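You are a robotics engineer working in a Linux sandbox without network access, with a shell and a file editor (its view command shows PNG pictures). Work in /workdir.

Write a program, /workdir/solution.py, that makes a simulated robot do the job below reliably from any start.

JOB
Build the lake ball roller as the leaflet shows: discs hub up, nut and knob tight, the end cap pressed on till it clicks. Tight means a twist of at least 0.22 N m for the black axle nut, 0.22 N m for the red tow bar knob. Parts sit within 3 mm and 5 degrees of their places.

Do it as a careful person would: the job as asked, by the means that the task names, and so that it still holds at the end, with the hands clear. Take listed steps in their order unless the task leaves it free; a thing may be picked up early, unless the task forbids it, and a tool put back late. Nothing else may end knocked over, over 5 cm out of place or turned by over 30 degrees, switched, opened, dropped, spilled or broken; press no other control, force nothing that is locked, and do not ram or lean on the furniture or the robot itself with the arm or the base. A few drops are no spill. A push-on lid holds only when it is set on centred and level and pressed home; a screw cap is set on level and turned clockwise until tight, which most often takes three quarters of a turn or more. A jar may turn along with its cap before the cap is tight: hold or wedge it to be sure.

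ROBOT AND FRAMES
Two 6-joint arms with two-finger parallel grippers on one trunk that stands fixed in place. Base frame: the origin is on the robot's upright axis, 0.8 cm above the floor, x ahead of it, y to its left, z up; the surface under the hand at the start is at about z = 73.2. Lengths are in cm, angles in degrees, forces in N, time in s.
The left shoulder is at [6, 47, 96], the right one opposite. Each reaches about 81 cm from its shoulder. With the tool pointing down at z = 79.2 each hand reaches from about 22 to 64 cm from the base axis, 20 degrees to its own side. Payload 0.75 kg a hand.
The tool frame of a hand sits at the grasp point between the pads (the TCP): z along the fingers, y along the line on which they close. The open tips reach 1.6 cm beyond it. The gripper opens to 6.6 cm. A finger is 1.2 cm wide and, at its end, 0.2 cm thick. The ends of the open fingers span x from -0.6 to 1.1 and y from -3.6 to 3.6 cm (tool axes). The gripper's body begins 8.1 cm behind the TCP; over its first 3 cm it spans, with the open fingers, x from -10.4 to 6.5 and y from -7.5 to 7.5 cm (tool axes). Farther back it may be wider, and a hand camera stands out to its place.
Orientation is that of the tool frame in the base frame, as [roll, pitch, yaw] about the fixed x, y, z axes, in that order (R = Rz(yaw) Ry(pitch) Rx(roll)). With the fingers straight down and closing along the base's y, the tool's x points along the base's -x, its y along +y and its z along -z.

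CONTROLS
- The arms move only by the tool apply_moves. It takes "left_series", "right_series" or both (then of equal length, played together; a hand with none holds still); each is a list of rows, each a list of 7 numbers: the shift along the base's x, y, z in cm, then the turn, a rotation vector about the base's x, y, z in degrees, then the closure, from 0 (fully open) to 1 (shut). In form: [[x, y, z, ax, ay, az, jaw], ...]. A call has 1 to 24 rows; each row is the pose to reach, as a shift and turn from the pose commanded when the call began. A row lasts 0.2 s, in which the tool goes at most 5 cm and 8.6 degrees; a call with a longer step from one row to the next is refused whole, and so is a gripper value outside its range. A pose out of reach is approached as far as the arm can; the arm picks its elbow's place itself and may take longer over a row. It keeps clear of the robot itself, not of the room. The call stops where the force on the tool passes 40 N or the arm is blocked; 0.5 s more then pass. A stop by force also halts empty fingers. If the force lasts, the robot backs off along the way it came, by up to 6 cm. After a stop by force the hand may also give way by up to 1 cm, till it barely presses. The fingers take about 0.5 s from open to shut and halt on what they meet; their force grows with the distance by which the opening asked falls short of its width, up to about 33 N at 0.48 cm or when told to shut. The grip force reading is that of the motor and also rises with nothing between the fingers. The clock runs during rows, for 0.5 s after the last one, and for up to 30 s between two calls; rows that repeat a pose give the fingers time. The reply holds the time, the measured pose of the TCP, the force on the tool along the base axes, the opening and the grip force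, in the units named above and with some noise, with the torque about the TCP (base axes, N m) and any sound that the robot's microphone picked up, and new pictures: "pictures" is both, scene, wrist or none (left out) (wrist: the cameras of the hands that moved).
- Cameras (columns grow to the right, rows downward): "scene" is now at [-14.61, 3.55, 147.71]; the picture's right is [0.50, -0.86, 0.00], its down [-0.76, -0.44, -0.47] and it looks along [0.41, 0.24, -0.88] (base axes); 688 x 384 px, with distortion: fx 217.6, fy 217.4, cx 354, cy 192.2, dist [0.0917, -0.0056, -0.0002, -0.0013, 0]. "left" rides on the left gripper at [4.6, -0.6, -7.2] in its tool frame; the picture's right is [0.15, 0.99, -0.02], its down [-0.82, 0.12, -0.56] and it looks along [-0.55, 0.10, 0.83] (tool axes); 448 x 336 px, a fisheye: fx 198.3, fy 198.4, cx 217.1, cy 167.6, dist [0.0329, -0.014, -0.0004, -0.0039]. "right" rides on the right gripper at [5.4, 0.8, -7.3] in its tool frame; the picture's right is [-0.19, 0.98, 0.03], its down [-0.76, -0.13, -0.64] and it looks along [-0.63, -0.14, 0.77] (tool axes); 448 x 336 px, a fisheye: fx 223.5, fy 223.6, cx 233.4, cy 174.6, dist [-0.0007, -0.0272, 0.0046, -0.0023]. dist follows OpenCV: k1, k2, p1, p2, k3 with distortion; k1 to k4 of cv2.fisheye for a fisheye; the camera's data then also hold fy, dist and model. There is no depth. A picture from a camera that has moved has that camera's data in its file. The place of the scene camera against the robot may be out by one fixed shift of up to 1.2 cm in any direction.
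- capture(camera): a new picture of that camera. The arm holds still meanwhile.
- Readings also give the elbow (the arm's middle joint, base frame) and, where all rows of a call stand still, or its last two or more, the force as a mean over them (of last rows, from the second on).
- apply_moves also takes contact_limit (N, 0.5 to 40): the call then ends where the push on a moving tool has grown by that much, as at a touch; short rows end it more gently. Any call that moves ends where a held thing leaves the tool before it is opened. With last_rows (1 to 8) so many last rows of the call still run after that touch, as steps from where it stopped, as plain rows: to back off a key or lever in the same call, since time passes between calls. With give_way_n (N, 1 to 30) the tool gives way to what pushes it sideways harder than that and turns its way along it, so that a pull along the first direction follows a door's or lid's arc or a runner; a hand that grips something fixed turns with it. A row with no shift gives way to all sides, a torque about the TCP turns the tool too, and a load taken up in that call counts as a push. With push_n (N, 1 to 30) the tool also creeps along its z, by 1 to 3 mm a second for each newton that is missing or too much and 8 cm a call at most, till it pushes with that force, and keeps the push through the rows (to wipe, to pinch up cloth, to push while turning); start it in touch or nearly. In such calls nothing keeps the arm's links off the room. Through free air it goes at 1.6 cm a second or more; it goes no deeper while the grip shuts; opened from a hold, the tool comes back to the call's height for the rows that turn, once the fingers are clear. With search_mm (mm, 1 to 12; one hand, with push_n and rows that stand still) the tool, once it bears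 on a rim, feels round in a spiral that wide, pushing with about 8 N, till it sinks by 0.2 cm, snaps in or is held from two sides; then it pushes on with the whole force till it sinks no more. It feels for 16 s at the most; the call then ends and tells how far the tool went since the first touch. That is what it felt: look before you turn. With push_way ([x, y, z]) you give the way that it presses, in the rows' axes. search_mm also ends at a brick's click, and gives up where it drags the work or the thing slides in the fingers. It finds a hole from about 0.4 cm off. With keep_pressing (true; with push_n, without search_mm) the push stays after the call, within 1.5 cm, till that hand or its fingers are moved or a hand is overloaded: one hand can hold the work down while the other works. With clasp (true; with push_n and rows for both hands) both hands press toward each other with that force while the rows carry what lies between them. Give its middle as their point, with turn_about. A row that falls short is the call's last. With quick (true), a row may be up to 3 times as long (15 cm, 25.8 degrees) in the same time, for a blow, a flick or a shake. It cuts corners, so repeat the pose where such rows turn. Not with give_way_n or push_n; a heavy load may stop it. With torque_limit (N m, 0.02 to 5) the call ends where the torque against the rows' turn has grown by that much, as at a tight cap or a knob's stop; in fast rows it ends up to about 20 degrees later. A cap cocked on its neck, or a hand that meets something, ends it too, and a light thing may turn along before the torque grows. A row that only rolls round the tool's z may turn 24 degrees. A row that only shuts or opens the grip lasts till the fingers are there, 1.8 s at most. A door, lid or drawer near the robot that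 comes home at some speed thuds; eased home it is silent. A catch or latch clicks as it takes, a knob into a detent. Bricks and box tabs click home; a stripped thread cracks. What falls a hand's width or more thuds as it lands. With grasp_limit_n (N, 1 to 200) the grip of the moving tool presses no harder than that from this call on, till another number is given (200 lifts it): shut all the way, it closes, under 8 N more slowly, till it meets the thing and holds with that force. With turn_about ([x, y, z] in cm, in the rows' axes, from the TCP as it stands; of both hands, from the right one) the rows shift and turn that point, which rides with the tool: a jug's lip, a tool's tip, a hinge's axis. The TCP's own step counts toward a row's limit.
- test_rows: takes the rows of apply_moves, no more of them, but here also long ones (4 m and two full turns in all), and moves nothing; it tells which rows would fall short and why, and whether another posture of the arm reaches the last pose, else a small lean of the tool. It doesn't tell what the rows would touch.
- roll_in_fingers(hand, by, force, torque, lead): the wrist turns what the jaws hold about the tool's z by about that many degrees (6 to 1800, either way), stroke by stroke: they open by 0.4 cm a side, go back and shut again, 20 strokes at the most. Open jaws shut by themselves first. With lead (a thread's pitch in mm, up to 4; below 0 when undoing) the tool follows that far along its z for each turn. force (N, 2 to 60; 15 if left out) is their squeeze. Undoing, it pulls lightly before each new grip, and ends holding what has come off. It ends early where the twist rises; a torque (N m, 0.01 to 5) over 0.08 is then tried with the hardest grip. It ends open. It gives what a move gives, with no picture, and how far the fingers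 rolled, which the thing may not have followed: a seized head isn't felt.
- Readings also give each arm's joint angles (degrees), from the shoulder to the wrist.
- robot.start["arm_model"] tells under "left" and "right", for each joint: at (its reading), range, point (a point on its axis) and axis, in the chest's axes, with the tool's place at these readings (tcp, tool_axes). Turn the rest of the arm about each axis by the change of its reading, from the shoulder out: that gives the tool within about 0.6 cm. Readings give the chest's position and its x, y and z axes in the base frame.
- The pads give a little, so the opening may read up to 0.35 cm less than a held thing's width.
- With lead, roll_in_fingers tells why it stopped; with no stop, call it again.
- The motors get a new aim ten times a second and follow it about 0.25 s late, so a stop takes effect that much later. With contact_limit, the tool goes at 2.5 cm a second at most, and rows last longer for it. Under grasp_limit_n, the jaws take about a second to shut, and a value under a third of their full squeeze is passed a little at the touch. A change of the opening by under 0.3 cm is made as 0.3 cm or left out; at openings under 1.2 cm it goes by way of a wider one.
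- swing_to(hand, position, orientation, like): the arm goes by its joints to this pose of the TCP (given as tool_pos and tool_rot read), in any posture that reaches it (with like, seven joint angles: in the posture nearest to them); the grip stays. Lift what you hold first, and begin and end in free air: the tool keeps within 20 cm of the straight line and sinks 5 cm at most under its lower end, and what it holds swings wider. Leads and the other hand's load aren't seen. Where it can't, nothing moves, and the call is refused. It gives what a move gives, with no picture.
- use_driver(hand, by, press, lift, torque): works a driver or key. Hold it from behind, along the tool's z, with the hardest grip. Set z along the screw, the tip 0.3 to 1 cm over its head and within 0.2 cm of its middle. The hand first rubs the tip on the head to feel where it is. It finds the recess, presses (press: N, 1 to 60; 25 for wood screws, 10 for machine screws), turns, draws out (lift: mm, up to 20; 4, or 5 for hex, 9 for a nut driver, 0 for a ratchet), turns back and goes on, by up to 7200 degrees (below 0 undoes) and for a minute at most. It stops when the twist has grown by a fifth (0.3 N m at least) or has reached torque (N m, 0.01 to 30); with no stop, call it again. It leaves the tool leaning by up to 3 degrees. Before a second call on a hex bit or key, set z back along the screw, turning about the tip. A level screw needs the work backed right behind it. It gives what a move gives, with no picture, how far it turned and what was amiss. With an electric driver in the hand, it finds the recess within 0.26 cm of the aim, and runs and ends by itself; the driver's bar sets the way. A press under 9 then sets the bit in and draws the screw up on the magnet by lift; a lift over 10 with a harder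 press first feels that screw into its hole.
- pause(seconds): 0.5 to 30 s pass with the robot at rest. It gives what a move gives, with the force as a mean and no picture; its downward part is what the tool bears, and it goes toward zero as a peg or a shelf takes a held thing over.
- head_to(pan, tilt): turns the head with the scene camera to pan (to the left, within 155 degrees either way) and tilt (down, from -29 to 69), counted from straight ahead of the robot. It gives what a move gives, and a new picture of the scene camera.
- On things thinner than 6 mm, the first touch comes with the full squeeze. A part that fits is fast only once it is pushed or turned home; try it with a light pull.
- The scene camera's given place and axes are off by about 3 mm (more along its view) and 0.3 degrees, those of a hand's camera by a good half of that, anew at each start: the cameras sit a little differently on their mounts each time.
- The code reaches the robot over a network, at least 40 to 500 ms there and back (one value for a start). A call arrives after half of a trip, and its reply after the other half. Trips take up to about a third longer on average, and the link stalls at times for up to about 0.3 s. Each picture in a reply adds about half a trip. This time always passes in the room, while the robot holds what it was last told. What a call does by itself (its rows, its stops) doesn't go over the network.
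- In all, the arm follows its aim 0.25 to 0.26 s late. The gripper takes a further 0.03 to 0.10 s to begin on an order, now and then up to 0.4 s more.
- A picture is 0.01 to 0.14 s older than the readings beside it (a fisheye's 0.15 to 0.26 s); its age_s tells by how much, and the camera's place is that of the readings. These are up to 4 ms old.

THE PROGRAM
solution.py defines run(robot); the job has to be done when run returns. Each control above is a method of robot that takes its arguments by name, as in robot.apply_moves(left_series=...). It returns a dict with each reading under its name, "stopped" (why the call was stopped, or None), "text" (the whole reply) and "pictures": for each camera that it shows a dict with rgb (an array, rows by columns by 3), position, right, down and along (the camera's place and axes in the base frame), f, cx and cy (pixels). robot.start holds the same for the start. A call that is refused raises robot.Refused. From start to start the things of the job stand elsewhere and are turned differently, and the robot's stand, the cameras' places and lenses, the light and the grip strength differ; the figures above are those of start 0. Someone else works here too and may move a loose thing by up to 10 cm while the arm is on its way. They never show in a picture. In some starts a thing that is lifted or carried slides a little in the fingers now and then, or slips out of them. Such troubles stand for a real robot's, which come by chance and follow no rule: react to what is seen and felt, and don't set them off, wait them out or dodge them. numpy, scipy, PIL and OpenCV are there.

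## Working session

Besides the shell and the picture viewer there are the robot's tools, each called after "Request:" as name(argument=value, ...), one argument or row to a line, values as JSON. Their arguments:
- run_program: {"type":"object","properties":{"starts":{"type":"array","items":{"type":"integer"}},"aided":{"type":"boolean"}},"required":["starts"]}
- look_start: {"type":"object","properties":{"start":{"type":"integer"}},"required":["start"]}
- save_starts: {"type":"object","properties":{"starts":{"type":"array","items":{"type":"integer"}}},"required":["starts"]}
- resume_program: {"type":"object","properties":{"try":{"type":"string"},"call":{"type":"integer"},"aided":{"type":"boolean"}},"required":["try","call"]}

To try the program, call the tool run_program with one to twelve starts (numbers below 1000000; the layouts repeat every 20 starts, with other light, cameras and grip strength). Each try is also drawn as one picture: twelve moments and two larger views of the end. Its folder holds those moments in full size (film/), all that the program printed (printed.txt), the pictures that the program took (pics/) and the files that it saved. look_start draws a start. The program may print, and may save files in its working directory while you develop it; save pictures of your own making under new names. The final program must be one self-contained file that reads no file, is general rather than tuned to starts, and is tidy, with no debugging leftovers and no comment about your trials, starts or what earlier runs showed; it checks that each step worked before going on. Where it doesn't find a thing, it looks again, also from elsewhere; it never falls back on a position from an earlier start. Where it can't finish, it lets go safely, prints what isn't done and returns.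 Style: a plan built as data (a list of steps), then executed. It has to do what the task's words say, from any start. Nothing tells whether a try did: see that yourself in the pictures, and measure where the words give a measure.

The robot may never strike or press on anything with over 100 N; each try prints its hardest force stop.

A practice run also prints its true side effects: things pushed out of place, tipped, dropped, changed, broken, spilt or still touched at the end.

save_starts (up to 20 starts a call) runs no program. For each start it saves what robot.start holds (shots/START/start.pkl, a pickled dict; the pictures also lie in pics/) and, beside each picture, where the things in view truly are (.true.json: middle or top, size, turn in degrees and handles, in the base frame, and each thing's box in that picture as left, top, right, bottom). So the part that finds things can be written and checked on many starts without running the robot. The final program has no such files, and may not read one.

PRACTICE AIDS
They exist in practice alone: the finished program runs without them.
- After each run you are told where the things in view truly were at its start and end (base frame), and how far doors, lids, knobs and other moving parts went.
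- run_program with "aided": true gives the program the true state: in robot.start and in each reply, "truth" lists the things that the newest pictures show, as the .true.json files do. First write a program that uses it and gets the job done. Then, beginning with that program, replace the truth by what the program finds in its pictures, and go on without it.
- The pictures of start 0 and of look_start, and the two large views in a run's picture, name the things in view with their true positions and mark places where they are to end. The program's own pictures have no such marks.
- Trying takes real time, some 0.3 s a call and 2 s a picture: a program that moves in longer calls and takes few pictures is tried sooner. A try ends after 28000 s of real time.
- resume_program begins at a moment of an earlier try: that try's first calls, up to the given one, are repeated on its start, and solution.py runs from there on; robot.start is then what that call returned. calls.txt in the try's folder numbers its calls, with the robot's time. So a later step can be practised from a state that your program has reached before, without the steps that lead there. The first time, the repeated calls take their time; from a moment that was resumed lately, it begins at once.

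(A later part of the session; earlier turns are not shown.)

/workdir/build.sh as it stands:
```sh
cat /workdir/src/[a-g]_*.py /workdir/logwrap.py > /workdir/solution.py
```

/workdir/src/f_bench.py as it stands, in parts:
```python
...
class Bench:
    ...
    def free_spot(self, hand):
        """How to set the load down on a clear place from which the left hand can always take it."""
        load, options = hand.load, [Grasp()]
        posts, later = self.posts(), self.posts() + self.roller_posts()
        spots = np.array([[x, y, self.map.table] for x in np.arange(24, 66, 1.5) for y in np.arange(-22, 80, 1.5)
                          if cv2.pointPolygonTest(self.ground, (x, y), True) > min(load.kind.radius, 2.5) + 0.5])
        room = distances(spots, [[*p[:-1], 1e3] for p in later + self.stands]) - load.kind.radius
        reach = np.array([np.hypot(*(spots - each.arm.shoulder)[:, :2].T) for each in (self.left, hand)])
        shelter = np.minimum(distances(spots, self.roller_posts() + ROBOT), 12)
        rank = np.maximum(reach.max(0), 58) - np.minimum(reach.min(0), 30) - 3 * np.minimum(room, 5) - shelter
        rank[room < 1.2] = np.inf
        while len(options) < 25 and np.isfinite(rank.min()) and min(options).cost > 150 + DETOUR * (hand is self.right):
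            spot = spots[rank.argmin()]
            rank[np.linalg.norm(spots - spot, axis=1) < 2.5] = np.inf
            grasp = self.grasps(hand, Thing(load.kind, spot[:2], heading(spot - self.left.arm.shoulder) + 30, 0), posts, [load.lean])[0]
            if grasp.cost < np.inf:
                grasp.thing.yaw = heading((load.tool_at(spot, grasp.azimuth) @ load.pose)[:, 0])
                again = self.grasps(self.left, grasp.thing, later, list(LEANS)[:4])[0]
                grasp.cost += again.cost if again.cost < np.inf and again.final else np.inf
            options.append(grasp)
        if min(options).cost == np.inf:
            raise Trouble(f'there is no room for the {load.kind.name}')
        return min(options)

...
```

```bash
            hand.grip(0)
            if abs(hand.width - kind.span) > 0.6 or rod.turns > 3 * THREAD / PITCH:
                raise Trouble(f'the {kind.name} does not get tight')
            azimuth, wary = start, firm > 0
            while firm < 4 and azimuth > end + 2:
                target = max(azimuth - 5, end) if wary else end
                stopped = turn(azimuth, target, 6, learn=False, hold=2, **({} if wary else {'torque_limit': 0.3}))
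                azimuth = target + wrap(hand.azimuth - target) if stopped and not wary else target
                if not stopped:
                    firm = (firm + 1 + (hand.twist > 0.55)) * (hand.twist > 0.3)
                wary = bool(stopped) or firm > 0
                note('turn', rod.turns, hand.width, azimuth - start, hand.twist, firm, ft(hand), hand.miss(pose_at(azimuth, lean), rod.pad))
            rod.turns += (start - azimuth) / 360
            rod.stack[-1] = kind, BAR_TOP + max(THREAD - PITCH * rod.turns, 0) * (firm < 4)
            rod.flats, hand.way_out = hand.azimuth, shifted(pose_at(azimuth, lean), 4 * UP)
            hand.grip(4.8)
            if firm < 4:
                turn(azimuth, start, 8)
                hand.way_out = shifted(pose_at(start, lean), 4 * UP)
        hand.withdraw()

    def press_on(self, kind, rod):
        """Presses a cap onto a rod's tip until it is heard to take."""
        hand = self.left
        if not self.placed:
            azimuth, _ = self.bring(kind, rod, [rod.top - CAP_DEPTH])
            hand.heard = ''
            self.work_past(rod, azimuth, rod.top, 0.1)
            for depth in np.arange(1.0, 2.7, 0.2):
                pose = self.holding_at(rod, rod.top - depth, azimuth)
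                stopped = hand.slide(pose, 0.4, shifted(pose, 0.2 * UP), learn=False)
                note('press', depth, hand.miss(pose, hand.load.foot), ft(hand), hand.heard)
                if stopped or hand.clicked:
                    break
            if not hand.clicked:
                raise Trouble(f'the {kind.name} does not click')
            self.let_go(rod, rod.top - CAP_DEPTH)
        self.check(rod)

    def free_hands(self):
        """Takes both hands out of where they are and puts down what they hold."""
        for hand in (self.left, self.right):
            if hand.jaw == 1 and not hand.load:
                hand.grip(hand.width + 1.8)
            hand.withdraw()
            if hand.load:
                self.put_down(hand)
        self.park(self.right)

    def stand_clear(self):
        self.park(self.left)

    def attempt(self, step):
        """Tries a step several times. Returns what stood in its way at last, or None."""
        arguments = (step.kind, self.rods[step.rod]) if step.kind else ()
        self.placed, obstacle = False, None
        for _ in range(self.TRIES):
            try:
                if obstacle:
                    self.free_hands()
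                step.action(self, *arguments)
                return None
            except (Trouble, self.robot.Refused) as trouble:
                obstacle = str(trouble)
                note('TROUBLE', obstacle)
                print(f'{step}: {obstacle}')
                for rod in self.rods.values():
                    rod.sighted = False
        return obstacle

    def carry_out(self, plan):
        for index, step in enumerate(plan):
            if index < self.done: continue  # DEV
            self.done = index; checkpoint(self, str(step))  # DEV
            obstacle = self.attempt(step)
            if obstacle:
                self.attempt(Step(Job.free_hands))
                self.attempt(Step(Job.stand_clear))
                print(f'Stopped because {obstacle}. Not done:', '; '.join(map(str, plan[index:-1][:2])))
                return
        checkpoint(self, 'end')  # DEV
        print('The roller is built.')

E
cat > src/g_plan.py <<'E'

# ---------------------------------------------------------------------------------------------
# The leaflet's steps
# ---------------------------------------------------------------------------------------------

@dataclass(frozen=True)
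class Step:
    action: Callable
    kind: Kind = None
    rod: str = None

    def __str__(self):
        name = self.action.__name__.replace('_', ' ')
        return f'{name} {self.kind.name} ({self.rod})' if self.kind else name


AXLE_STACK = (BUSH, ORANGE, SPACER, GREEN, SPACER, GREEN, SPACER, GREEN, SPACER, ORANGE, BUSH)
TOW_BAR_STACK = (SLEEVE, BOBBIN, SLEEVE)
PLAN = [
    Step(Job.survey),
    Step(Job.make_room),
    *[Step(Job.thread, kind, 'axle') for kind in AXLE_STACK],
    *[Step(Job.thread, kind, 'tow bar') for kind in TOW_BAR_STACK],
    Step(Job.bridge, BAR, 'axle'),
    Step(Job.screw_on, KNOB, 'tow bar'),
    Step(Job.screw_on, NUT, 'axle'),
    Step(Job.press_on, CAP, 'axle'),
    Step(Job.stand_clear),
]


def run(robot):
    Job(robot).carry_out(PLAN)
E
python3 - <<'E'
import re
def sub(p,a,b):
    s=open(p).read(); assert a in s,(p,a); open(p,'w').write(s.replace(a,b))
sub('src/a_geometry.py',"from dataclasses import dataclass, field\n","from dataclasses import dataclass, field\nfrom typing import Callable\n")
sub('src/b_vision.py',"KINDS = (ORANGE, GREEN, BUSH, SPACER, BOBBIN, SLEEVE, BAR, NUT, KNOB, CAP, CLAMP)","PARTS = (ORANGE, GREEN, BUSH, SPACER, BOBBIN, SLEEVE, BAR, NUT, KNOB, CAP)\nKINDS = (*PARTS, CLAMP)")
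sub('src/c_map.py',"    nearest: float = 1e3        # distance of the closest sighting\n","    nearest: float = 1e3        # distance of the closest sighting\n    missed: list = field(default_factory=list)      # azimuths from which it was not got hold of\n")
sub('src/c_map.py','''    def add(self, view''','''    def move(self, thing, pose):
        """Notes that a thing is known to stand elsewhere now."""
        thing.there = False
        self.things.append(Thing(thing.kind, pose[:2, 3], heading(pose[:, 0]), thing.rest, credit=3, nearest=10))

    def add(self, view''')
sub('src/f_bench.py',"    level: float = 0.8          # height of what is stacked on it\n    stack: list = field(default_factory=list)\n","    stack: list = field(default_factory=list)       # its parts, each with the height of its foot\n")
sub('src/f_bench.py',"    pad: np.ndarray = None      # point of the tool that is then on its axis\n",'''    pad: np.ndarray = None      # point of the tool that is then on its axis
    turns: float = 0.0

    @property
    def level(self):
        """Height of the stack's top."""
        return self.stack[-1][1] + self.stack[-1][0].height if self.stack else 0.8
''')
sub('src/f_bench.py',"THREAD, PITCH = ","BAR_TOP = SHOULDER + BAR.height\nCAP_DEPTH = 0.85                # how far the tip goes into the cap\nTHREAD, PITCH = ")
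sub('src/e_hand.py','''    def line(self, start, end, pace=2.0, about=None):
        """Joint readings along the straight way of a point of the tool between two true poses."""
        about = np.zeros(3) if about is None else about
        a, b = carry(start, about), carry(end, about)
        turn = rot_vector(end[:3, :3] @ start[:3, :3].T)
        length = max(np.linalg.norm(b - a), 0.3 * np.linalg.norm(turn), 1e-6)
        postures = []
        for share in paces(length, lambda s: pace, True) / length:
            axes = rot(turn * share) @ start[:3, :3]
            postures.append(self.arm.joints(pose_of(a + (b - a) * share - axes @ about, axes), -8))
        if any(q is None for q in postures):
            raise Trouble(f'the {self.name} arm cannot reach')
        return postures
''','''    def posture(self, pose):
        q = self.arm.joints(pose, -8)
        if q is None:
            raise Trouble(f'the {self.name} arm cannot reach')
        return q

    def line(self, start, end, pace):
        """Joint readings along the straight way between two true poses."""
        shift, turn = end[:3, 3] - start[:3, 3], rot_vector(end[:3, :3] @ start[:3, :3].T)
        length = max(np.linalg.norm(shift), 0.3 * np.linalg.norm(turn), 1e-6)
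        return [self.posture(pose_of(start[:3, 3] + shift * share, rot(turn * share) @ start[:3, :3]))
                for share in paces(length, lambda s: pace, True) / length]
''')
sub('src/e_hand.py','''        goal, higher = self.arm.joints(pose, -3), self.arm.joints(shifted(pose, 0.5 * UP), -6)
        if goal is None or higher is None:
            raise Trouble(f'the {self.name} arm cannot reach')
''','''        goal, higher = self.posture(pose), self.posture(shifted(pose, 0.5 * UP))
''')
sub('src/f_bench.py','''        goal, load = hand.arm.joints(pose, -3), hand.load
        if goal is None:
            raise Trouble(f'the {hand.name} arm cannot reach')
''','''        goal, load = hand.posture(pose), hand.load
''')
sub('logwrap.py',"'wood','tone','last'","'wood','dark','tone','last'")
sub('logwrap.py',"job.rods[n].__dict__.update(r, stack","r.pop('level', 0); job.rods[n].__dict__.update(r, stack")
E
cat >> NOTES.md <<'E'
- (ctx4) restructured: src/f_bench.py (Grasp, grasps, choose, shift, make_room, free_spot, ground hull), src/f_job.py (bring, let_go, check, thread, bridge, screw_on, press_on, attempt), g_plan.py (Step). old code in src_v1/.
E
cat > t_plan.py <<'E'
# offline dry run of the pick/put planning on a surveyed state
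from dev import *
run=int(sys.argv[1])
def note(*a): pass
for s in map(int,sys.argv[2:]):
    call=int(sorted(glob.glob(f'runs/{run:03d}_start{s}/state_*'))[1][-7:-4])
    job,L=fakejob(run,s,call); t0=time.time(); out=[]
    i=[i for i,c,p in pics(L) if c=='scene'][1]; scene=mkview(L,i,'scene',None); job.map.place_view(scene); scene.sort_colours(job.map.table)
    job.look_round=lambda *a: scene; job.park=lambda h: None; job.survey()
    def pick(g):
        t=g.thing; t.there=False; tool=grasp_pose(t.kind,job.map.pose(t)[:3,3],g.azimuth,g.lean)
        g.hand.load=Load(t.kind,np.linalg.inv(tool)@job.map.pose(t),t.kind.span)
        if not g.final or g.cost>100 or st.action is Job.make_room: out.append(f'{g.hand.name[0].upper()} {t.kind.name.split()[-1]}({t.place[0]:.0f},{t.place[1]:.0f}) c{g.cost:.0f} l{g.lean} r{g.room:.1f}'+(f' sk{g.skew:.0f}' if abs(g.skew)>1 else ''))
    def put(h):
        g=job.free_spot(h); job.map.move(g.thing,job.map.pose(g.thing)); h.load=None; out[-1]+=f' ->({g.thing.place[0]:.0f},{g.thing.place[1]:.0f}) c{g.cost:.0f}'
    job.pick,job.put_down=pick,put
    for st in PLAN[1:-1]:
        try:
            if st.action is Job.make_room: job.make_room(); out.append('|||'); continue
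            job.fetch(st.kind); r=job.rods[st.rod]
        except Trouble as e: out.append('!!!! '+str(e)); r=job.rods[st.rod or 'axle']; job.right.load=None
        if st.kind: r.stack.append((st.kind,r.level)); job.left.load=None
    print('==',s,f'{time.time()-t0:.0f}s','; '.join(out),flush=True)
E
(OMP_NUM_THREADS=1 python3 t_plan.py 20 41 42 43 44 45 > /tmp/a.txt 2>&1 &  OMP_NUM_THREADS=1 python3 t_plan.py 20 46 47 48 49 50 > /tmp/b.txt 2>&1; wait); cat /tmp/a.txt /tmp/b.txt
```

```text
411 turn 6.00 2.96 -8.40 0.37 1 [ 5.6  -
412 turn 6.00 2.99 -13.40 0.60 3 [ 5.6  
413 turn 6.00 3.06 -18.40 0.66 5 [ 5.8  
526 turn 6.00 2.98 -21.48 0.62 2 [12.9  
527 turn 6.00 2.99 -26.48 0.59 4 [14.3  
441 turn 6.00 2.96 -23.79 0.54 1 [ 6.7  
442 turn 6.00 2.96 -28.79 0.60 3 [10.8  
443 turn 6.00 2.96 -33.79 0.73 5 [ 4.   
540 turn 6.00 2.96 -8.15 0.32 1 [-2.5  -
541 turn 6.00 2.96 -13.15 0.35 2 [ 7.4  
542 turn 6.00 2.96 -18.15 0.48 3 [ 9.1  
543 turn 6.00 2.96 -23.15 0.63 5 [ 6.3  
== 41 12s L disc(55,8) c33 l35 r2.7 ->(56,12) c84; L bush(36,16) c53 l28 r2.3 ->(38,44) c36; |||; R spacer(61,-20) c156 l35 r5.8 ->(32,-4) c197; L sleeve(42,-16) c106 l40 r1.9; R sleeve(43,-19) c152 l35 r8.9 ->(32,-4) c183; L bar(26,11) c202 l43.5 r0.7; R knob(32,-30) c150 l35 r5.8 ->(32,-4) c209
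== 42 12s L disc(53,12) c53 l40 r2.3 ->(34,0) c94; |||; R spacer(52,-14) c156 l35 r5.0 ->(32,-2) c207; L bush(33,13) c336 l-15 r0.7 ->(32,-2) c46; R bobbin(36,-32) c150 l35 r4.3 ->(32,-2) c188; R knob(60,-27) c156 l35 r5.8 ->(32,-2) c203
== 43 18s L cap(57,25) c46 l35 r1.5 ->(32,5) c38; L nut(57,18) c286 l35 r1.4 sk-24 ->(32,14) c54; L disc(67,18) c364 l-50 r0.7 ->(60,14) c101; |||; L spacer(30,30) c129 l35 r1.1; R spacer(29,-23) c161 l35 r1.9 ->(28,-6) c249; R bush(33,-26) c151 l35 r4.3 ->(28,-6) c249; R bobbin(47,-9) c162 l35 r3.3 ->(28,-2) c234; R knob(55,-19) c156 l35 r5.8 ->(28,-2) c183
== 44 6s |||; R disc(71,-17) c217 l40 r4.0 ->(42,10) c182; R spacer(55,-12) c157 l35 r2.9 ->(39,4) c177; R bush(42,-27) c151 l35 r3.4 ->(39,4) c177; R knob(41,-18) c153 l35 r4.0 ->(39,4) c177; R nut(52,-32) c152 l35 r5.8 ->(39,4) c177
== 45 20s L disc(58,20) c79 l35 r1.6 ->(52,32) c33; L bush(63,4) c269 l-50 r2.1 ->(32,-1) c75; |||; R spacer(46,-31) c200 l35 r1.8 ->(32,-8) c178; R spacer(46,-5) c314 l0 r0.8 ->(32,-8) c178; R disc(69,-16) c198 l35 r4.1 ->(33,-10) c180; R sleeve(51,-31) c153 l35 r3.0 ->(32,-4) c175; R sleeve(54,-34) c151 l35 r10.9 ->(32,-4) c175; R nut(34,-38) c149 l35 r5.8 ->(32,-4) c198; R cap(40,-19) c153 l35 r4.6 ->(32,-4) c176
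== 46 30s L knob(36,27) c210 l28 r0.8 ->(34,58) c41; ||| ->(32,64) c42 ->(45,56) c116 ->(45,56) c116 ->(45,56) c116 ->(45,56) c116 ->(45,56) c116 ->(45,56) c116 ->(45,56) c116; !!!! the green disc cannot be picked up; R spacer(59,-5) c169 l35 r2.7 ->(39,5) c183; R nut(31,-19) c152 l35 r5.8 ->(32,-4) c204
== 47 9s L spacer(56,29) c61 l35 r1.4 ->(36,12) c29; |||; R spacer(66,-7) c234 l43.5 r2.9 ->(32,-1) c182; R nut(27,-14) c154 l35 r5.8 ->(32,-4) c199
== 48 21s L bar(27,20) c28 l35 r1.8 ->(46,46) c108; L disc(55,27) c88 l35 r1.4 ->(57,18) c129; L knob(53,9) c103 l28 r2.2 ->(30,-4) c87; |||; R disc(56,-9) c160 l35 r2.8 ->(40,-1) c174; L spacer(46,-11) c143 l40 r2.4; R bush(52,-23) c216 l10 r2.6 ->(32,5) c188; L sleeve(42,-16) c166 l43.5 r1.3; R bobbin(48,-25) c154 l35 r4.3 ->(32,5) c194; R sleeve(41,-20) c152 l35 r11.5 ->(32,5) c178; L nut(36,22) c115 l40 r0.9; R cap(25,-20) c153 l35 r3.0 ->(32,-4) c178
== 49 15s L bush(55,19) c87 l35 r1.0 ->(57,46) c53; |||; R spacer(30,-20) c152 l35 r3.3 ->(27,8) c214; R spacer(60,-18) c156 l35 r5.8 ->(27,8) c214; R spacer(24,-17) c165 l35 r1.8 ->(27,8) c214
== 50 16s |||; L spacer(32,19) c110 l35 r0.9; R spacer(55,-22) c155 l35 r3.5 ->(32,-8) c187; L disc(56,15) c119 l28 r0.9; R spacer(67,-15) c175 l35 r4.2 ->(32,-8) c187; R sleeve(44,-23) c164 l35 r1.8 ->(32,-4) c203; R bobbin(25,-25) c151 l35 r3.7 ->(32,-4) c215; R sleeve(42,-20) c151 l35 r8.0 ->(32,-4) c203; L bar(25,12) c250 l40 r1.2 sk24 ->(32,64) c52; R knob(23,-12) c154 l35 r3.0 ->(32,-4) c216; R nut(51,-15) c159 l35 r5.8 ->(32,-4) c216; R cap(64,-8) c188 l35 r4.4 ->(32,-4) c213
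```

```bash
cd /workdir && sed -i 's/min(options).cost > 150 + DETOUR/min(options).cost > 60 + DETOUR/' src/f_bench.py && (OMP_NUM_THREADS=1 python3 t_plan.py 20 41 43 > /tmp/a.txt 2>&1 &  OMP_NUM_THREADS=1 python3 t_plan.py 20 48 > /tmp/b.txt 2>&1; wait); cat /tmp/a.txt /tmp/b.txt | cut -d'|' -f1; sh build.sh
```

```text
== 41 21s L disc(55,8) c33 l35 r2.7 ->(40,42) c35; L bush(36,16) c53 l28 r2.3 ->(32,48) c40; 
== 43 22s L cap(57,25) c46 l35 r1.5 ->(32,5) c38; L nut(57,18) c286 l35 r1.4 sk-24 ->(32,14) c54; L disc(67,18) c364 l-50 r0.7 ->(62,8) c89; 
== 48 20s L bar(27,20) c28 l35 r1.8 ->(46,46) c108; L disc(55,27) c88 l35 r1.4 ->(27,-2) c39; L knob(53,9) c103 l28 r2.2 ->(38,50) c40; 
```

Request:
run_program(
  starts=[43,45,51,52,53,54,55,56,57,58,59,60],
  aided=true,
)

```text
start 43: the program ran to its end; ended at 1927 s after 690 calls; force stops 0; side effects: none; picture: runs/022_start43/film.png
truly, at the start (base frame, cm): white bush middle [33.4, -25.9, 75.2], turned -152.0 degrees; orange disc middle [56.5, 62.3, 75.5], turned 131.0 degrees; black spacer middle [30.1, 30.2, 76.0], turned -143.0 degrees; green disc middle [60.4, 47.1, 75.5], turned 172.0 degrees; black spacer middle [25.1, -13.5, 76.0], turned 160.0 degrees; green disc middle [66.9, 18.2, 75.5], turned 79.0 degrees; black spacer middle [25.6, -1.3, 76.0], turned -80.0 degrees; green disc middle [42.8, 69.9, 75.5], turned -88.0 degrees; black spacer middle [29.5, -22.8, 76.0], turned -22.0 degrees; orange disc middle [42.0, 50.0, 75.5], turned -10.0 degrees; white bush middle [46.2, 7.4, 75.2], turned 104.0 degrees; grey sleeve middle [39.3, -3.8, 80.4], turned -89.0 degrees; yellow rope bobbin middle [46.7, -8.7, 75.8], turned -42.0 degrees; grey sleeve middle [39.0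, -7.5, 80.4], turned 27.0 degrees; side bar middle [36.2, 31.0, 76.6], turned 80.0 degrees; black axle nut middle [56.6, 18.5, 75.7], turned 140.0 degrees
truly, at the end (base frame, cm): orange disc middle [49.1, 32.1, 77.5], turned 78.0 degrees; green disc middle [49.1, 32.1, 86.1], turned -130.0 degrees; green disc middle [49.1, 32.1, 90.5], turned 81.0 degrees; green disc middle [49.1, 32.1, 81.8], turned 168.0 degrees; orange disc middle [49.1, 32.1, 94.8], turned -168.0 degrees; grey sleeve middle [48.4, 22.9, 80.2], turned 66.0 degrees; yellow rope bobbin middle [48.4, 23.0, 86.2], turned 114.0 degrees; grey sleeve middle [48.4, 23.0, 92.2], turned 107.0 degrees; side bar middle [48.8, 27.5, 97.5], turned -95.0 degrees; black axle nut middle [49.1, 32.1, 99.0], turned -70.0 degrees; red tow bar knob middle [48.4, 22.9, 99.0], turned -66.0 degrees; blue end cap middle [49.1, 32.1, 101.1], turned -104.0 degrees
The roller is built.

start 45: the program ran to its end; ended at 1476 s after 453 calls; force stops 4, the hardest at 76 N; side effects: none; picture: runs/022_start45/film.png
truly, at the start (base frame, cm): white bush middle [37.5, 19.5, 74.0], turned -57.0 degrees; orange disc middle [68.9, -16.0, 74.2], turned -96.0 degrees; black spacer middle [27.0, 30.1, 74.7], turned -64.0 degrees; green disc middle [37.5, 28.3, 74.2], turned -83.0 degrees; black spacer middle [30.5, -9.6, 74.7], turned -123.0 degrees; green disc middle [46.1, 45.5, 74.2], turned 65.0 degrees; black spacer middle [46.2, -30.5, 74.7], turned -90.0 degrees; green disc middle [32.5, 46.0, 74.2], turned 112.0 degrees; black spacer middle [45.4, -5.2, 74.7], turned 28.0 degrees; orange disc middle [57.9, 19.9, 74.2], turned -171.0 degrees; white bush middle [63.1, 3.8, 74.0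], turned 2.0 degrees; grey sleeve middle [50.9, -30.6, 79.2], turned -55.0 degrees; yellow rope bobbin middle [42.3, -8.7, 74.6], turned 32.0 degrees; grey sleeve middle [54.2, -34.3, 79.2], turned -139.0 degrees; side bar middle [29.2, 14.2, 75.4], turned -88.0 degrees; black axle nut middle [34.2, -37.8, 74.4], turned 95.0 degrees
truly, at the end (base frame, cm): orange disc middle [48.9, 12.7, 76.2], turned -124.0 degrees; green disc middle [48.9, 12.7, 89.2], turned 81.0 degrees; black spacer middle [30.6, -17.0, 74.7], turned -121.0 degrees; green disc middle [48.9, 12.7, 80.5], turned -32.0 degrees; green disc middle [49.0, 12.6, 84.9], turned -36.0 degrees; orange disc middle [33.7, -13.2, 74.6], turned -14.0 degrees; white bush middle [53.9, 36.9, 74.0], turned 110.0 degrees; grey sleeve middle [50.9, -30.6, 79.2], turned -55.0 degrees; yellow rope bobbin middle [42.3, -8.7, 74.6], turned 32.0 degrees; grey sleeve middle [54.2, -34.3, 79.2], turned -139.0 degrees; side bar middle [29.2, 14.2, 75.4], turned -88.0 degrees; black axle nut middle [34.2, -37.8, 74.4], turned 95.0 degrees; red tow bar knob middle [42.0, -4.1, 74.4], turned 7.0 degrees; blue end cap middle [39.4, -18.6, 74.2], turned 155.0 degrees
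make room: the left arm was stopped on its way: stopped in row 7 (left hand): the force on the tool passed its limit at 76 N (the readings are from after the stop); the commanded pose is now the measured one
make room: the left arm was stopped on its way: stopped in row 4 (left hand): the force on the tool passed its limit at 40 N (the readings are from after the stop); the commanded pose is now the measured one
make room: the left arm was stopped on its way: stopped in row 4 (left hand): the force on the tool passed its limit at 40 N (the readings are from after the stop); the commanded pose is now the measured one
thread orange disc (axle): the left arm was stopped: stopped in row 4 (left hand): the force on the tool passed its limit at 49 N (the readings are from after the stop); the commanded pose is now the measured one
thread black spacer (axle): no black spacer is found
thread black spacer (axle): no black spacer is found
thread black spacer (axle): no black spacer is found
thread black spacer (axle): no black spacer is found
Stopped because no black spacer is found. Not done: thread black spacer (axle); thread orange disc (axle)

start 51: the program ran to its end; ended at 1738 s after 597 calls; force stops 0; side effects: none; picture: runs/022_start51/film.png
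truly, at the start (base frame, cm): white bush middle [39.2, -16.4, 74.3], turned -103.0 degrees; orange disc middle [58.3, 73.5, 74.5], turned -82.0 degrees; black spacer middle [44.3, -8.8, 75.0], turned 81.0 degrees; green disc middle [30.3, 43.5, 74.5], turned -105.0 degrees; black spacer middle [56.8, 3.8, 75.0], turned 155.0 degrees; green disc middle [61.5, 25.4, 74.5], turned -96.0 degrees; black spacer middle [36.8, 9.1, 75.0], turned -121.0 degrees; green disc middle [53.8, 47.4, 74.5], turned -121.0 degrees; black spacer middle [38.7, 19.4, 75.0], turned 26.0 degrees; orange disc middle [37.2, 60.9, 74.5], turned -66.0 degrees; white bush middle [37.0, 33.7, 74.3], turned -94.0 degrees; grey sleeve middle [34.6, -3.9, 79.5], turned 77.0 degrees; yellow rope bobbin middle [51.3, -22.2, 74.9], turned 166.0 degrees; grey sleeve middle [36.3, -9.2, 79.5], turned -131.0 degrees; side bar middle [31.2, 21.1, 75.7], turned 53.0 degrees; black axle nut middle [24.9, 25.6, 74.7], turned 145.0 degrees
truly, at the end (base frame, cm): orange disc middle [47.0, 30.1, 93.8], turned -147.0 degrees; green disc middle [47.0, 30.1, 80.8], turned 74.0 degrees; black spacer middle [47.0, 30.1, 78.7], turned 171.0 degrees; green disc middle [47.0, 30.1, 89.5], turned 1.0 degrees; green disc middle [47.0, 30.2, 85.2], turned -53.0 degrees; orange disc middle [47.0, 30.1, 76.5], turned -158.0 degrees; grey sleeve middle [47.0, 21.0, 79.3], turned -132.0 degrees; yellow rope bobbin middle [47.0, 20.9, 85.3], turned 86.0 degrees; grey sleeve middle [47.0, 21.0, 91.3], turned -61.0 degrees; side bar middle [47.0, 25.5, 96.6], turned -90.0 degrees; black axle nut middle [47.0, 30.1, 98.0], turned -9.0 degrees; red tow bar knob middle [47.0, 20.9, 98.0], turned 168.0 degrees; blue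 end cap middle [47.0, 30.1, 100.1], turned -33.0 degrees
The roller is built.

start 52: the program ran to its end; ended at 1801 s after 609 calls; force stops 0; side effects: none; picture: runs/022_start52/film.png
truly, at the start (base frame, cm): white bush middle [42.1, -5.4, 73.7], turned 145.0 degrees; orange disc middle [28.8, 41.3, 73.9], turned 123.0 degrees; black spacer middle [30.6, 4.1, 74.4], turned 109.0 degrees; green disc middle [55.5, 9.8, 73.9], turned -118.0 degrees; black spacer middle [48.8, -20.1, 74.4], turned 144.0 degrees; green disc middle [39.9, 59.6, 73.9], turned -136.0 degrees; black spacer middle [52.1, -9.5, 74.4], turned 116.0 degrees; green disc middle [25.5, 55.3, 73.9], turned -60.0 degrees; black spacer middle [28.2, -18.5, 74.4], turned 166.0 degrees; orange disc middle [52.7, 44.1, 73.9], turned -154.0 degrees; white bush middle [26.5, -4.4, 73.7], turned 73.0 degrees; grey sleeve middle [33.8, -7.0, 78.9], turned -169.0 degrees; yellow rope bobbin middle [38.0, 18.9, 74.3], turned -175.0 degrees; grey sleeve middle [36.8, -10.9, 78.9], turned 4.0 degrees; side bar middle [31.4, 15.4, 75.1], turned 89.0 degrees; black axle nut middle [36.7, -19.8, 74.1], turned -170.0 degrees
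truly, at the end (base frame, cm): orange disc middle [44.0, 23.9, 75.9], turned 8.0 degrees; green disc middle [44.1, 23.9, 88.9], turned -11.0 degrees; green disc middle [44.0, 24.0, 80.3], turned 143.0 degrees; green disc middle [44.1, 23.9, 84.6], turned 152.0 degrees; orange disc middle [44.0, 23.9, 93.3], turned -95.0 degrees; grey sleeve middle [45.0, 14.7, 78.7], turned -78.0 degrees; yellow rope bobbin middle [45.0, 14.7, 84.7], turned -158.0 degrees; grey sleeve middle [45.0, 14.8, 90.7], turned 29.0 degrees; side bar middle [44.6, 19.4, 96.0], turned -85.0 degrees; black axle nut middle [44.1, 23.9, 97.4], turned 163.0 degrees; red tow bar knob middle [44.9, 14.8, 97.4], turned -136.0 degrees; blue end cap middle [44.1, 23.9, 99.5], turned 139.0 degrees
The roller is built.

start 53: the program ran to its end; ended at 1846 s after 584 calls; force stops 0; side effects: none; picture: runs/022_start53/film.png
truly, at the start (base frame, cm): white bush middle [54.1, -2.3, 75.0], turned 59.0 degrees; orange disc middle [27.8, 53.3, 75.3], turned 51.0 degrees; black spacer middle [62.3, -1.8, 75.7], turned 21.0 degrees; green disc middle [26.8, 74.5, 75.3], turned -42.0 degrees; black spacer middle [53.0, -17.3, 75.7], turned -81.0 degrees; green disc middle [42.3, 52.5, 75.3], turned -86.0 degrees; black spacer middle [35.7, 1.6, 75.7], turned 115.0 degrees; green disc middle [43.1, 72.7, 75.3], turned 23.0 degrees; black spacer middle [27.5, -2.6, 75.7], turned 4.0 degrees; orange disc middle [53.5, 7.2, 75.3], turned -123.0 degrees; white bush middle [48.7, -0.9, 75.0], turned 14.0 degrees; grey sleeve middle [42.3, -8.8, 80.2], turned 130.0 degrees; yellow rope bobbin middle [29.1, 13.1, 75.6], turned 115.0 degrees; grey sleeve middle [44.9, -14.3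, 80.2], turned 175.0 degrees; side bar middle [30.7, 28.3, 76.4], turned 89.0 degrees; black axle nut middle [36.1, 23.4, 75.5], turned 28.0 degrees
truly, at the end (base frame, cm): orange disc middle [43.7, 34.5, 77.2], turned -65.0 degrees; green disc middle [43.7, 34.4, 85.9], turned 171.0 degrees; green disc middle [43.7, 34.5, 90.2], turned 55.0 degrees; black spacer middle [43.7, 34.6, 79.4], turned -128.0 degrees; green disc middle [43.7, 34.4, 81.6], turned -81.0 degrees; orange disc middle [43.8, 34.5, 94.6], turned -113.0 degrees; grey sleeve middle [44.1, 25.4, 80.0], turned -140.0 degrees; yellow rope bobbin middle [44.1, 25.4, 86.0], turned 85.0 degrees; grey sleeve middle [44.1, 25.2, 92.0], turned -87.0 degrees; side bar middle [43.9, 29.9, 97.3], turned -87.0 degrees; black axle nut middle [43.7, 34.5, 98.8], turned -8.0 degrees; red tow bar knob middle [44.1, 25.3, 98.8], turned 175.0 degrees; blue end cap middle [43.7, 34.5, 100.8], turned -134.0 degrees
The roller is built.

start 54: the program ran to its end; ended at 1880 s after 667 calls; force stops 0; side effects: none; picture: runs/022_start54/film.png
truly, at the start (base frame, cm): white bush middle [39.3, 10.7, 75.6], turned -109.0 degrees; orange disc middle [35.9, 68.7, 75.8], turned -85.0 degrees; black spacer middle [51.7, 28.3, 76.3], turned -90.0 degrees; green disc middle [29.6, 50.5, 75.8], turned 75.0 degrees; black spacer middle [32.4, -0.8, 76.3], turned 160.0 degrees; green disc middle [46.5, 48.5, 75.8], turned 141.0 degrees; black spacer middle [28.3, -21.3, 76.3], turned -25.0 degrees; green disc middle [50.3, 62.8, 75.8], turned -162.0 degrees; black spacer middle [25.7, 0.3, 76.3], turned -54.0 degrees; orange disc middle [54.7, -0.3, 75.8], turned -78.0 degrees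; white bush middle [25.7, 6.9, 75.6], turned -10.0 degrees; grey sleeve middle [43.2, -9.2, 80.8], turned -6.0 degrees; yellow rope bobbin middle [35.6, 19.3, 76.2], turned 94.0 degrees; grey sleeve middle [44.5, -15.0, 80.8], turned -29.0 degrees; side bar middle [27.7, 32.1, 77.0], turned -85.0 degrees; black axle nut middle [52.9, 15.8, 76.0], turned -155.0 degrees
truly, at the end (base frame, cm): orange disc middle [45.0, 31.8, 77.8], turned 154.0 degrees; green disc middle [45.0, 31.9, 82.1], turned -29.0 degrees; green disc middle [45.0, 31.9, 90.8], turned -57.0 degrees; green disc middle [45.0, 31.9, 86.5], turned 101.0 degrees; orange disc middle [45.0, 31.7, 95.1], turned -52.0 degrees; grey sleeve middle [44.9, 22.6, 80.6], turned -177.0 degrees; yellow rope bobbin middle [44.9, 22.6, 86.6], turned 61.0 degrees; grey sleeve middle [44.9, 22.7, 92.6], turned 69.0 degrees; side bar middle [45.0, 27.2, 97.9], turned 89.0 degrees; black axle nut middle [45.0, 31.8, 99.3], turned 172.0 degrees; red tow bar knob middle [44.8, 22.6, 99.3], turned 54.0 degrees; blue end cap middle [45.0, 31.8, 101.4], turned -155.0 degrees
thread grey sleeve (tow bar): the grey sleeve does not go on
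The roller is built.

start 55: the program ran to its end; ended at 1875 s after 572 calls; force stops 0; side effects: none; picture: runs/022_start55/film.png
truly, at the start (base frame, cm): white bush middle [41.3, 28.0, 74.8], turned 10.0 degrees; orange disc middle [31.4, 59.6, 75.0], turned 14.0 degrees; black spacer middle [33.3, 2.4, 75.5], turned 166.0 degrees; green disc middle [47.6, 77.1, 75.0], turned -94.0 degrees; black spacer middle [40.6, 16.0, 75.5], turned -24.0 degrees; green disc middle [64.8, 40.0, 75.0], turned -11.0 degrees; black spacer middle [63.1, 19.0, 75.5], turned -79.0 degrees; green disc middle [33.6, 72.6, 75.0], turned 139.0 degrees; black spacer middle [36.6, -5.7, 75.5], turned -88.0 degrees; orange disc middle [58.9, 58.3, 75.0], turned 107.0 degrees; white bush middle [55.1, 19.8, 74.8], turned 73.0 degrees; grey sleeve middle [50.3, 3.7, 80.0], turned 25.0 degrees; yellow rope bobbin middle [56.0, -10.5, 75.4], turned 64.0 degrees; grey sleeve middle [53.2, 0.7, 80.0], turned -109.0 degrees; side bar middle [36.1, 41.9, 76.2], turned 137.0 degrees; black axle nut middle [41.3, -10.3, 75.2], turned -88.0 degrees
truly, at the end (base frame, cm): orange disc middle [50.3, 43.9, 77.0], turned -88.0 degrees; green disc middle [50.3, 43.9, 85.7], turned -172.0 degrees; green disc middle [50.3, 43.9, 90.0], turned 19.0 degrees; green disc middle [50.3, 43.9, 81.3], turned 66.0 degrees; orange disc middle [50.2, 43.9, 94.3], turned 173.0 degrees; grey sleeve middle [51.4, 34.7, 79.8], turned -158.0 degrees; yellow rope bobbin middle [51.4, 34.7, 85.8], turned -79.0 degrees; grey sleeve middle [51.3, 34.7, 91.8], turned -31.0 degrees; side bar middle [50.9, 39.4, 97.1], turned 97.0 degrees; black axle nut middle [50.3, 43.9, 98.5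], turned -49.0 degrees; red tow bar knob middle [51.3, 34.8, 98.5], turned -116.0 degrees; blue end cap middle [50.3, 43.9, 100.6], turned -120.0 degrees
The roller is built.

start 56: the program ran to its end; ended at 1762 s after 562 calls; force stops 0; side effects: none; picture: runs/022_start56/film.png
truly, at the start (base frame, cm): white bush middle [32.4, -19.5, 74.9], turned -37.0 degrees; orange disc middle [58.3, 72.8, 75.2], turned -110.0 degrees; black spacer middle [59.2, 29.0, 75.7], turned 4.0 degrees; green disc middle [51.7, 54.2, 75.2], turned -120.0 degrees; black spacer middle [30.0, -8.0, 75.7], turned -98.0 degrees; green disc middle [62.1, 16.7, 75.2], turned 0.0 degrees; black spacer middle [40.2, 3.9, 75.7], turned 154.0 degrees; green disc middle [42.7, 76.2, 75.2], turned 33.0 degrees; black spacer middle [39.9, 12.5, 75.7], turned 142.0 degrees; orange disc middle [38.6, 53.2, 75.2], turned 166.0 degrees; white bush middle [46.4, 1.3, 74.9], turned 112.0 degrees; grey sleeve middle [55.3, -7.0, 80.1], turned -37.0 degrees; yellow rope bobbin middle [43.1, 18.4, 75.5], turned -57.0 degrees; grey sleeve middle [56.9, -12.8, 80.1], turned 136.0 degrees; side bar middle [41.3, 34.4, 76.3], turned 75.0 degrees; black axle nut middle [28.5, 13.1, 75.4], turned -96.0 degrees
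truly, at the end (base frame, cm): orange disc middle [51.6, 35.7, 94.5], turned -159.0 degrees; green disc middle [51.6, 35.7, 90.2], turned -48.0 degrees; green disc middle [51.6, 35.7, 81.5], turned -1.0 degrees; green disc middle [51.6, 35.8, 85.8], turned -50.0 degrees; orange disc middle [51.5, 35.7, 77.2], turned -36.0 degrees; grey sleeve middle [50.9, 26.5, 79.9], turned 20.0 degrees; yellow rope bobbin middle [50.9, 26.6, 85.9], turned -99.0 degrees; grey sleeve middle [50.9, 26.6, 91.9], turned 5.0 degrees; side bar middle [51.2, 31.1, 97.2], turned -95.0 degrees; black axle nut middle [51.6, 35.7, 98.7], turned 60.0 degrees; red tow bar knob middle [50.8, 26.6, 98.7], turned 63.0 degrees; blue end cap middle [51.6, 35.7, 100.8], turned -18.0 degrees
The roller is built.

start 57: the program ran to its end; ended at 1640 s after 541 calls; force stops 0; side effects: none; picture: runs/022_start57/film.png
truly, at the start (base frame, cm): white bush middle [24.9, -14.9, 74.6], turned -129.0 degrees; orange disc middle [55.9, 68.8, 74.8], turned 125.0 degrees; black spacer middle [60.0, 6.5, 75.3], turned -31.0 degrees; green disc middle [36.6, 58.2, 74.8], turned -129.0 degrees; black spacer middle [27.9, 25.2, 75.3], turned -167.0 degrees; green disc middle [55.3, 47.8, 74.8], turned -9.0 degrees; black spacer middle [27.1, 7.5, 75.3], turned 142.0 degrees; green disc middle [32.6, 76.7, 74.8], turned -59.0 degrees; black spacer middle [48.5, 35.2, 75.3], turned -172.0 degrees; orange disc middle [65.8, 25.3, 74.8], turned -33.0 degrees; white bush middle [43.3, 21.7, 74.6], turned -65.0 degrees; grey sleeve middle [37.6, 4.4, 79.8], turned 134.0 degrees; yellow rope bobbin middle [58.1, 33.8, 75.2], turned 156.0 degrees; grey sleeve middle [34.1, -1.8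, 79.8], turned 47.0 degrees; side bar middle [24.8, 38.4, 76.0], turned -99.0 degrees; black axle nut middle [34.8, -10.6, 75.0], turned -163.0 degrees
truly, at the end (base frame, cm): orange disc middle [44.5, 44.1, 76.8], turned 80.0 degrees; green disc middle [44.4, 44.1, 81.2], turned 83.0 degrees; green disc middle [44.4, 44.1, 89.8], turned 123.0 degrees; green disc middle [44.6, 44.1, 85.5], turned -147.0 degrees; orange disc middle [44.6, 44.0, 94.2], turned -25.0 degrees; grey sleeve middle [44.3, 34.9, 79.6], turned -42.0 degrees; yellow rope bobbin middle [44.3, 34.9, 85.6], turned 161.0 degrees; grey sleeve middle [44.3, 34.9, 91.6], turned -137.0 degrees; side bar middle [44.4, 39.4, 96.9], turned -91.0 degrees; black axle nut middle [44.5, 44.1, 98.3], turned -49.0 degrees; red tow bar knob middle [44.3, 34.9, 98.3], turned -177.0 degrees; blue end cap middle [44.5, 44.1, 100.4], turned 18.0 degrees; bar rest middle [24.8, 38.3, 74.8], turned -102.0 degrees
The roller is built.

start 58: the program ran to its end; ended at 1886 s after 581 calls; force stops 0; side effects: none; picture: runs/022_start58/film.png
truly, at the start (base frame, cm): white bush middle [35.6, -13.4, 74.2], turned -101.0 degrees; orange disc middle [35.3, 46.5, 74.4], turned 112.0 degrees; black spacer middle [57.4, 37.9, 74.9], turned -99.0 degrees; green disc middle [47.2, 71.4, 74.4], turned 167.0 degrees; black spacer middle [29.2, 24.9, 74.9], turned -22.0 degrees; green disc middle [63.6, 8.6, 74.4], turned -144.0 degrees; black spacer middle [40.5, -4.5, 74.9], turned -74.0 degrees; green disc middle [33.6, 67.0, 74.4], turned 14.0 degrees; black spacer middle [52.7, -20.0, 74.9], turned -60.0 degrees; orange disc middle [54.0, 52.5, 74.4], turned 63.0 degrees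; white bush middle [40.4, 19.8, 74.2], turned -144.0 degrees; grey sleeve middle [57.6, -7.7, 79.4], turned -110.0 degrees; yellow rope bobbin middle [43.7, 5.3, 74.8], turned -61.0 degrees; grey sleeve middle [56.0, -12.4, 79.4], turned 63.0 degrees; side bar middle [34.3, 30.6, 75.6], turned -76.0 degrees; black axle nut middle [33.8, 11.2, 74.6], turned 28.0 degrees
truly, at the end (base frame, cm): orange disc middle [51.5, 33.7, 93.7], turned -70.0 degrees; black spacer middle [51.4, 33.7, 78.6], turned 133.0 degrees; green disc middle [51.4, 33.7, 85.1], turned 102.0 degrees; green disc middle [51.4, 33.8, 89.4], turned -105.0 degrees; green disc middle [51.4, 33.8, 80.7], turned -87.0 degrees; orange disc middle [51.4, 33.7, 76.4], turned -25.0 degrees; grey sleeve middle [51.7, 24.6, 91.2], turned 105.0 degrees; yellow rope bobbin middle [51.7, 24.5, 85.2], turned -7.0 degrees; grey sleeve middle [51.6, 24.6, 79.2], turned -90.0 degrees; side bar middle [51.6, 29.2, 96.5], turned 92.0 degrees; black axle nut middle [51.4, 33.8, 97.9], turned -68.0 degrees; red tow bar knob middle [51.7, 24.6, 97.9], turned -126.0 degrees; blue end cap middle [51.4, 33.8, 100.0], turned -109.0 degrees
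The roller is built.

start 59: the program ran to its end; ended at 655 s after 208 calls; force stops 0; side effects: none; picture: runs/022_start59/film.png
truly, at the start (base frame, cm): white bush middle [60.9, -31.5, 74.2], turned 51.0 degrees; orange disc middle [37.0, 33.6, 74.4], turned -156.0 degrees; black spacer middle [45.7, -25.5, 74.9], turned 132.0 degrees; green disc middle [56.2, 61.3, 74.4], turned -62.0 degrees; black spacer middle [35.9, 0.0, 74.9], turned -146.0 degrees; green disc middle [52.5, 41.4, 74.4], turned 16.0 degrees; black spacer middle [66.3, 11.1, 74.9], turned -179.0 degrees; green disc middle [37.1, 64.7, 74.4], turned 7.0 degrees; black spacer middle [46.0, 2.1, 74.9], turned -158.0 degrees; orange disc middle [62.6, 26.1, 74.4], turned -146.0 degrees; white bush middle [38.6, -9.1, 74.2], turned 109.0 degrees; grey sleeve middle [63.4, -19.2, 79.4], turned -153.0 degrees; yellow rope bobbin middle [46.5, -16.3, 74.8], turned -138.0 degrees; grey sleeve middle [64.8, -22.1, 79.4], turned 119.0 degrees; side bar middle [35.6, 18.9, 75.6], turned 107.0 degrees; black axle nut middle [47.7, -4.8, 74.6], turned -102.0 degrees
truly, at the end (base frame, cm): white bush middle [60.9, -31.5, 74.2], turned 51.0 degrees; orange disc middle [37.0, 33.6, 74.4], turned -156.0 degrees; black spacer middle [54.5, 22.6, 87.3], turned -67.0 degrees; green disc middle [54.6, 22.6, 85.1], turned -134.0 degrees; green disc middle [54.5, 22.6, 80.8], turned -44.0 degrees; black spacer middle [66.3, 11.1, 74.9], turned -179.0 degrees; green disc middle [54.6, 22.7, 89.4], turned -112.0 degrees; orange disc middle [54.6, 22.6, 76.4], turned 12.0 degrees; grey sleeve middle [63.4, -19.2, 79.4], turned -153.0 degrees; yellow rope bobbin middle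 [46.5, -16.3, 74.8], turned -138.0 degrees; grey sleeve middle [64.8, -22.1, 79.4], turned 119.0 degrees; side bar middle [35.6, 18.9, 75.6], turned 107.0 degrees; black axle nut middle [47.7, -4.8, 74.6], turned -102.0 degrees; red tow bar knob middle [41.1, -15.8, 74.6], turned -102.0 degrees; blue end cap middle [42.8, 14.3, 74.4], turned -101.0 degrees
thread black spacer (axle): the black spacer is out of reach
thread black spacer (axle): the black spacer is out of reach
thread black spacer (axle): the black spacer is out of reach
thread black spacer (axle): the black spacer is out of reach
Stopped because the black spacer is out of reach. Not done: thread black spacer (axle); thread orange disc (axle)

start 60: the program ran to its end; ended at 1118 s after 378 calls; force stops 0; side effects: none; picture: runs/022_start60/film.png
truly, at the start (base frame, cm): white bush middle [32.1, 7.5, 73.8], turned -108.0 degrees; orange disc middle [60.6, 11.9, 74.0], turned -178.0 degrees; black spacer middle [46.5, 15.7, 74.5], turned 45.0 degrees; green disc middle [42.6, 46.4, 74.0], turned 113.0 degrees; black spacer middle [32.2, -23.7, 74.5], turned -16.0 degrees; green disc middle [67.6, 66.0, 74.0], turned -74.0 degrees; black spacer middle [47.9, 28.0, 74.5], turned -131.0 degrees; green disc middle [47.9, 66.4, 74.0], turned 120.0 degrees; black spacer middle [60.9, -7.1, 74.5], turned 88.0 degrees; orange disc middle [59.9, 49.7, 74.0], turned -176.0 degrees; white bush middle [41.2, -8.2, 73.8], turned -14.0 degrees; grey sleeve middle [48.2, -1.9, 79.0], turned -124.0 degrees; yellow rope bobbin middle [40.3, -13.4, 74.4], turned -43.0 degrees; grey sleeve middle [47.2, -7.4, 79.0], turned 139.0 degrees; side bar middle [38.9, 19.6, 75.2], turned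 -66.0 degrees; black axle nut middle [32.1, 2.7, 74.2], turned 33.0 degrees
truly, at the end (base frame, cm): orange disc middle [54.5, 29.5, 93.3], turned 179.0 degrees; black spacer middle [54.5, 29.6, 82.5], turned 36.0 degrees; green disc middle [54.5, 29.7, 80.3], turned 37.0 degrees; green disc middle [54.5, 29.6, 89.0], turned -53.0 degrees; green disc middle [54.5, 29.5, 84.6], turned 37.0 degrees; orange disc middle [54.4, 29.6, 76.0], turned 97.0 degrees; white bush middle [54.5, 29.6, 94.8], turned 35.0 degrees; grey sleeve middle [53.5, 20.4, 78.8], turned 1.0 degrees; yellow rope bobbin middle [53.5, 20.4, 84.8], turned 46.0 degrees; grey sleeve middle [53.5, 20.5, 90.7], turned -172.0 degrees; side bar middle [54.0, 24.9, 98.8], turned 84.0 degrees; black axle nut middle [41.4, 0.8, 74.2], turned 33.0 degrees; red tow bar knob middle [45.9, 4.2, 74.2], turned 57.0 degrees; blue end cap middle [28.0, 2.4, 74.0], turned -4.0 degrees
bridge side bar (axle): the side bar slipped out of the fingers
bridge side bar (axle): the side bar is out of reach
bridge side bar (axle): the side bar is out of reach
bridge side bar (axle): the side bar is out of reach
Stopped because the side bar is out of reach. Not done: bridge side bar (axle); screw on red tow bar knob (tow bar)
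```

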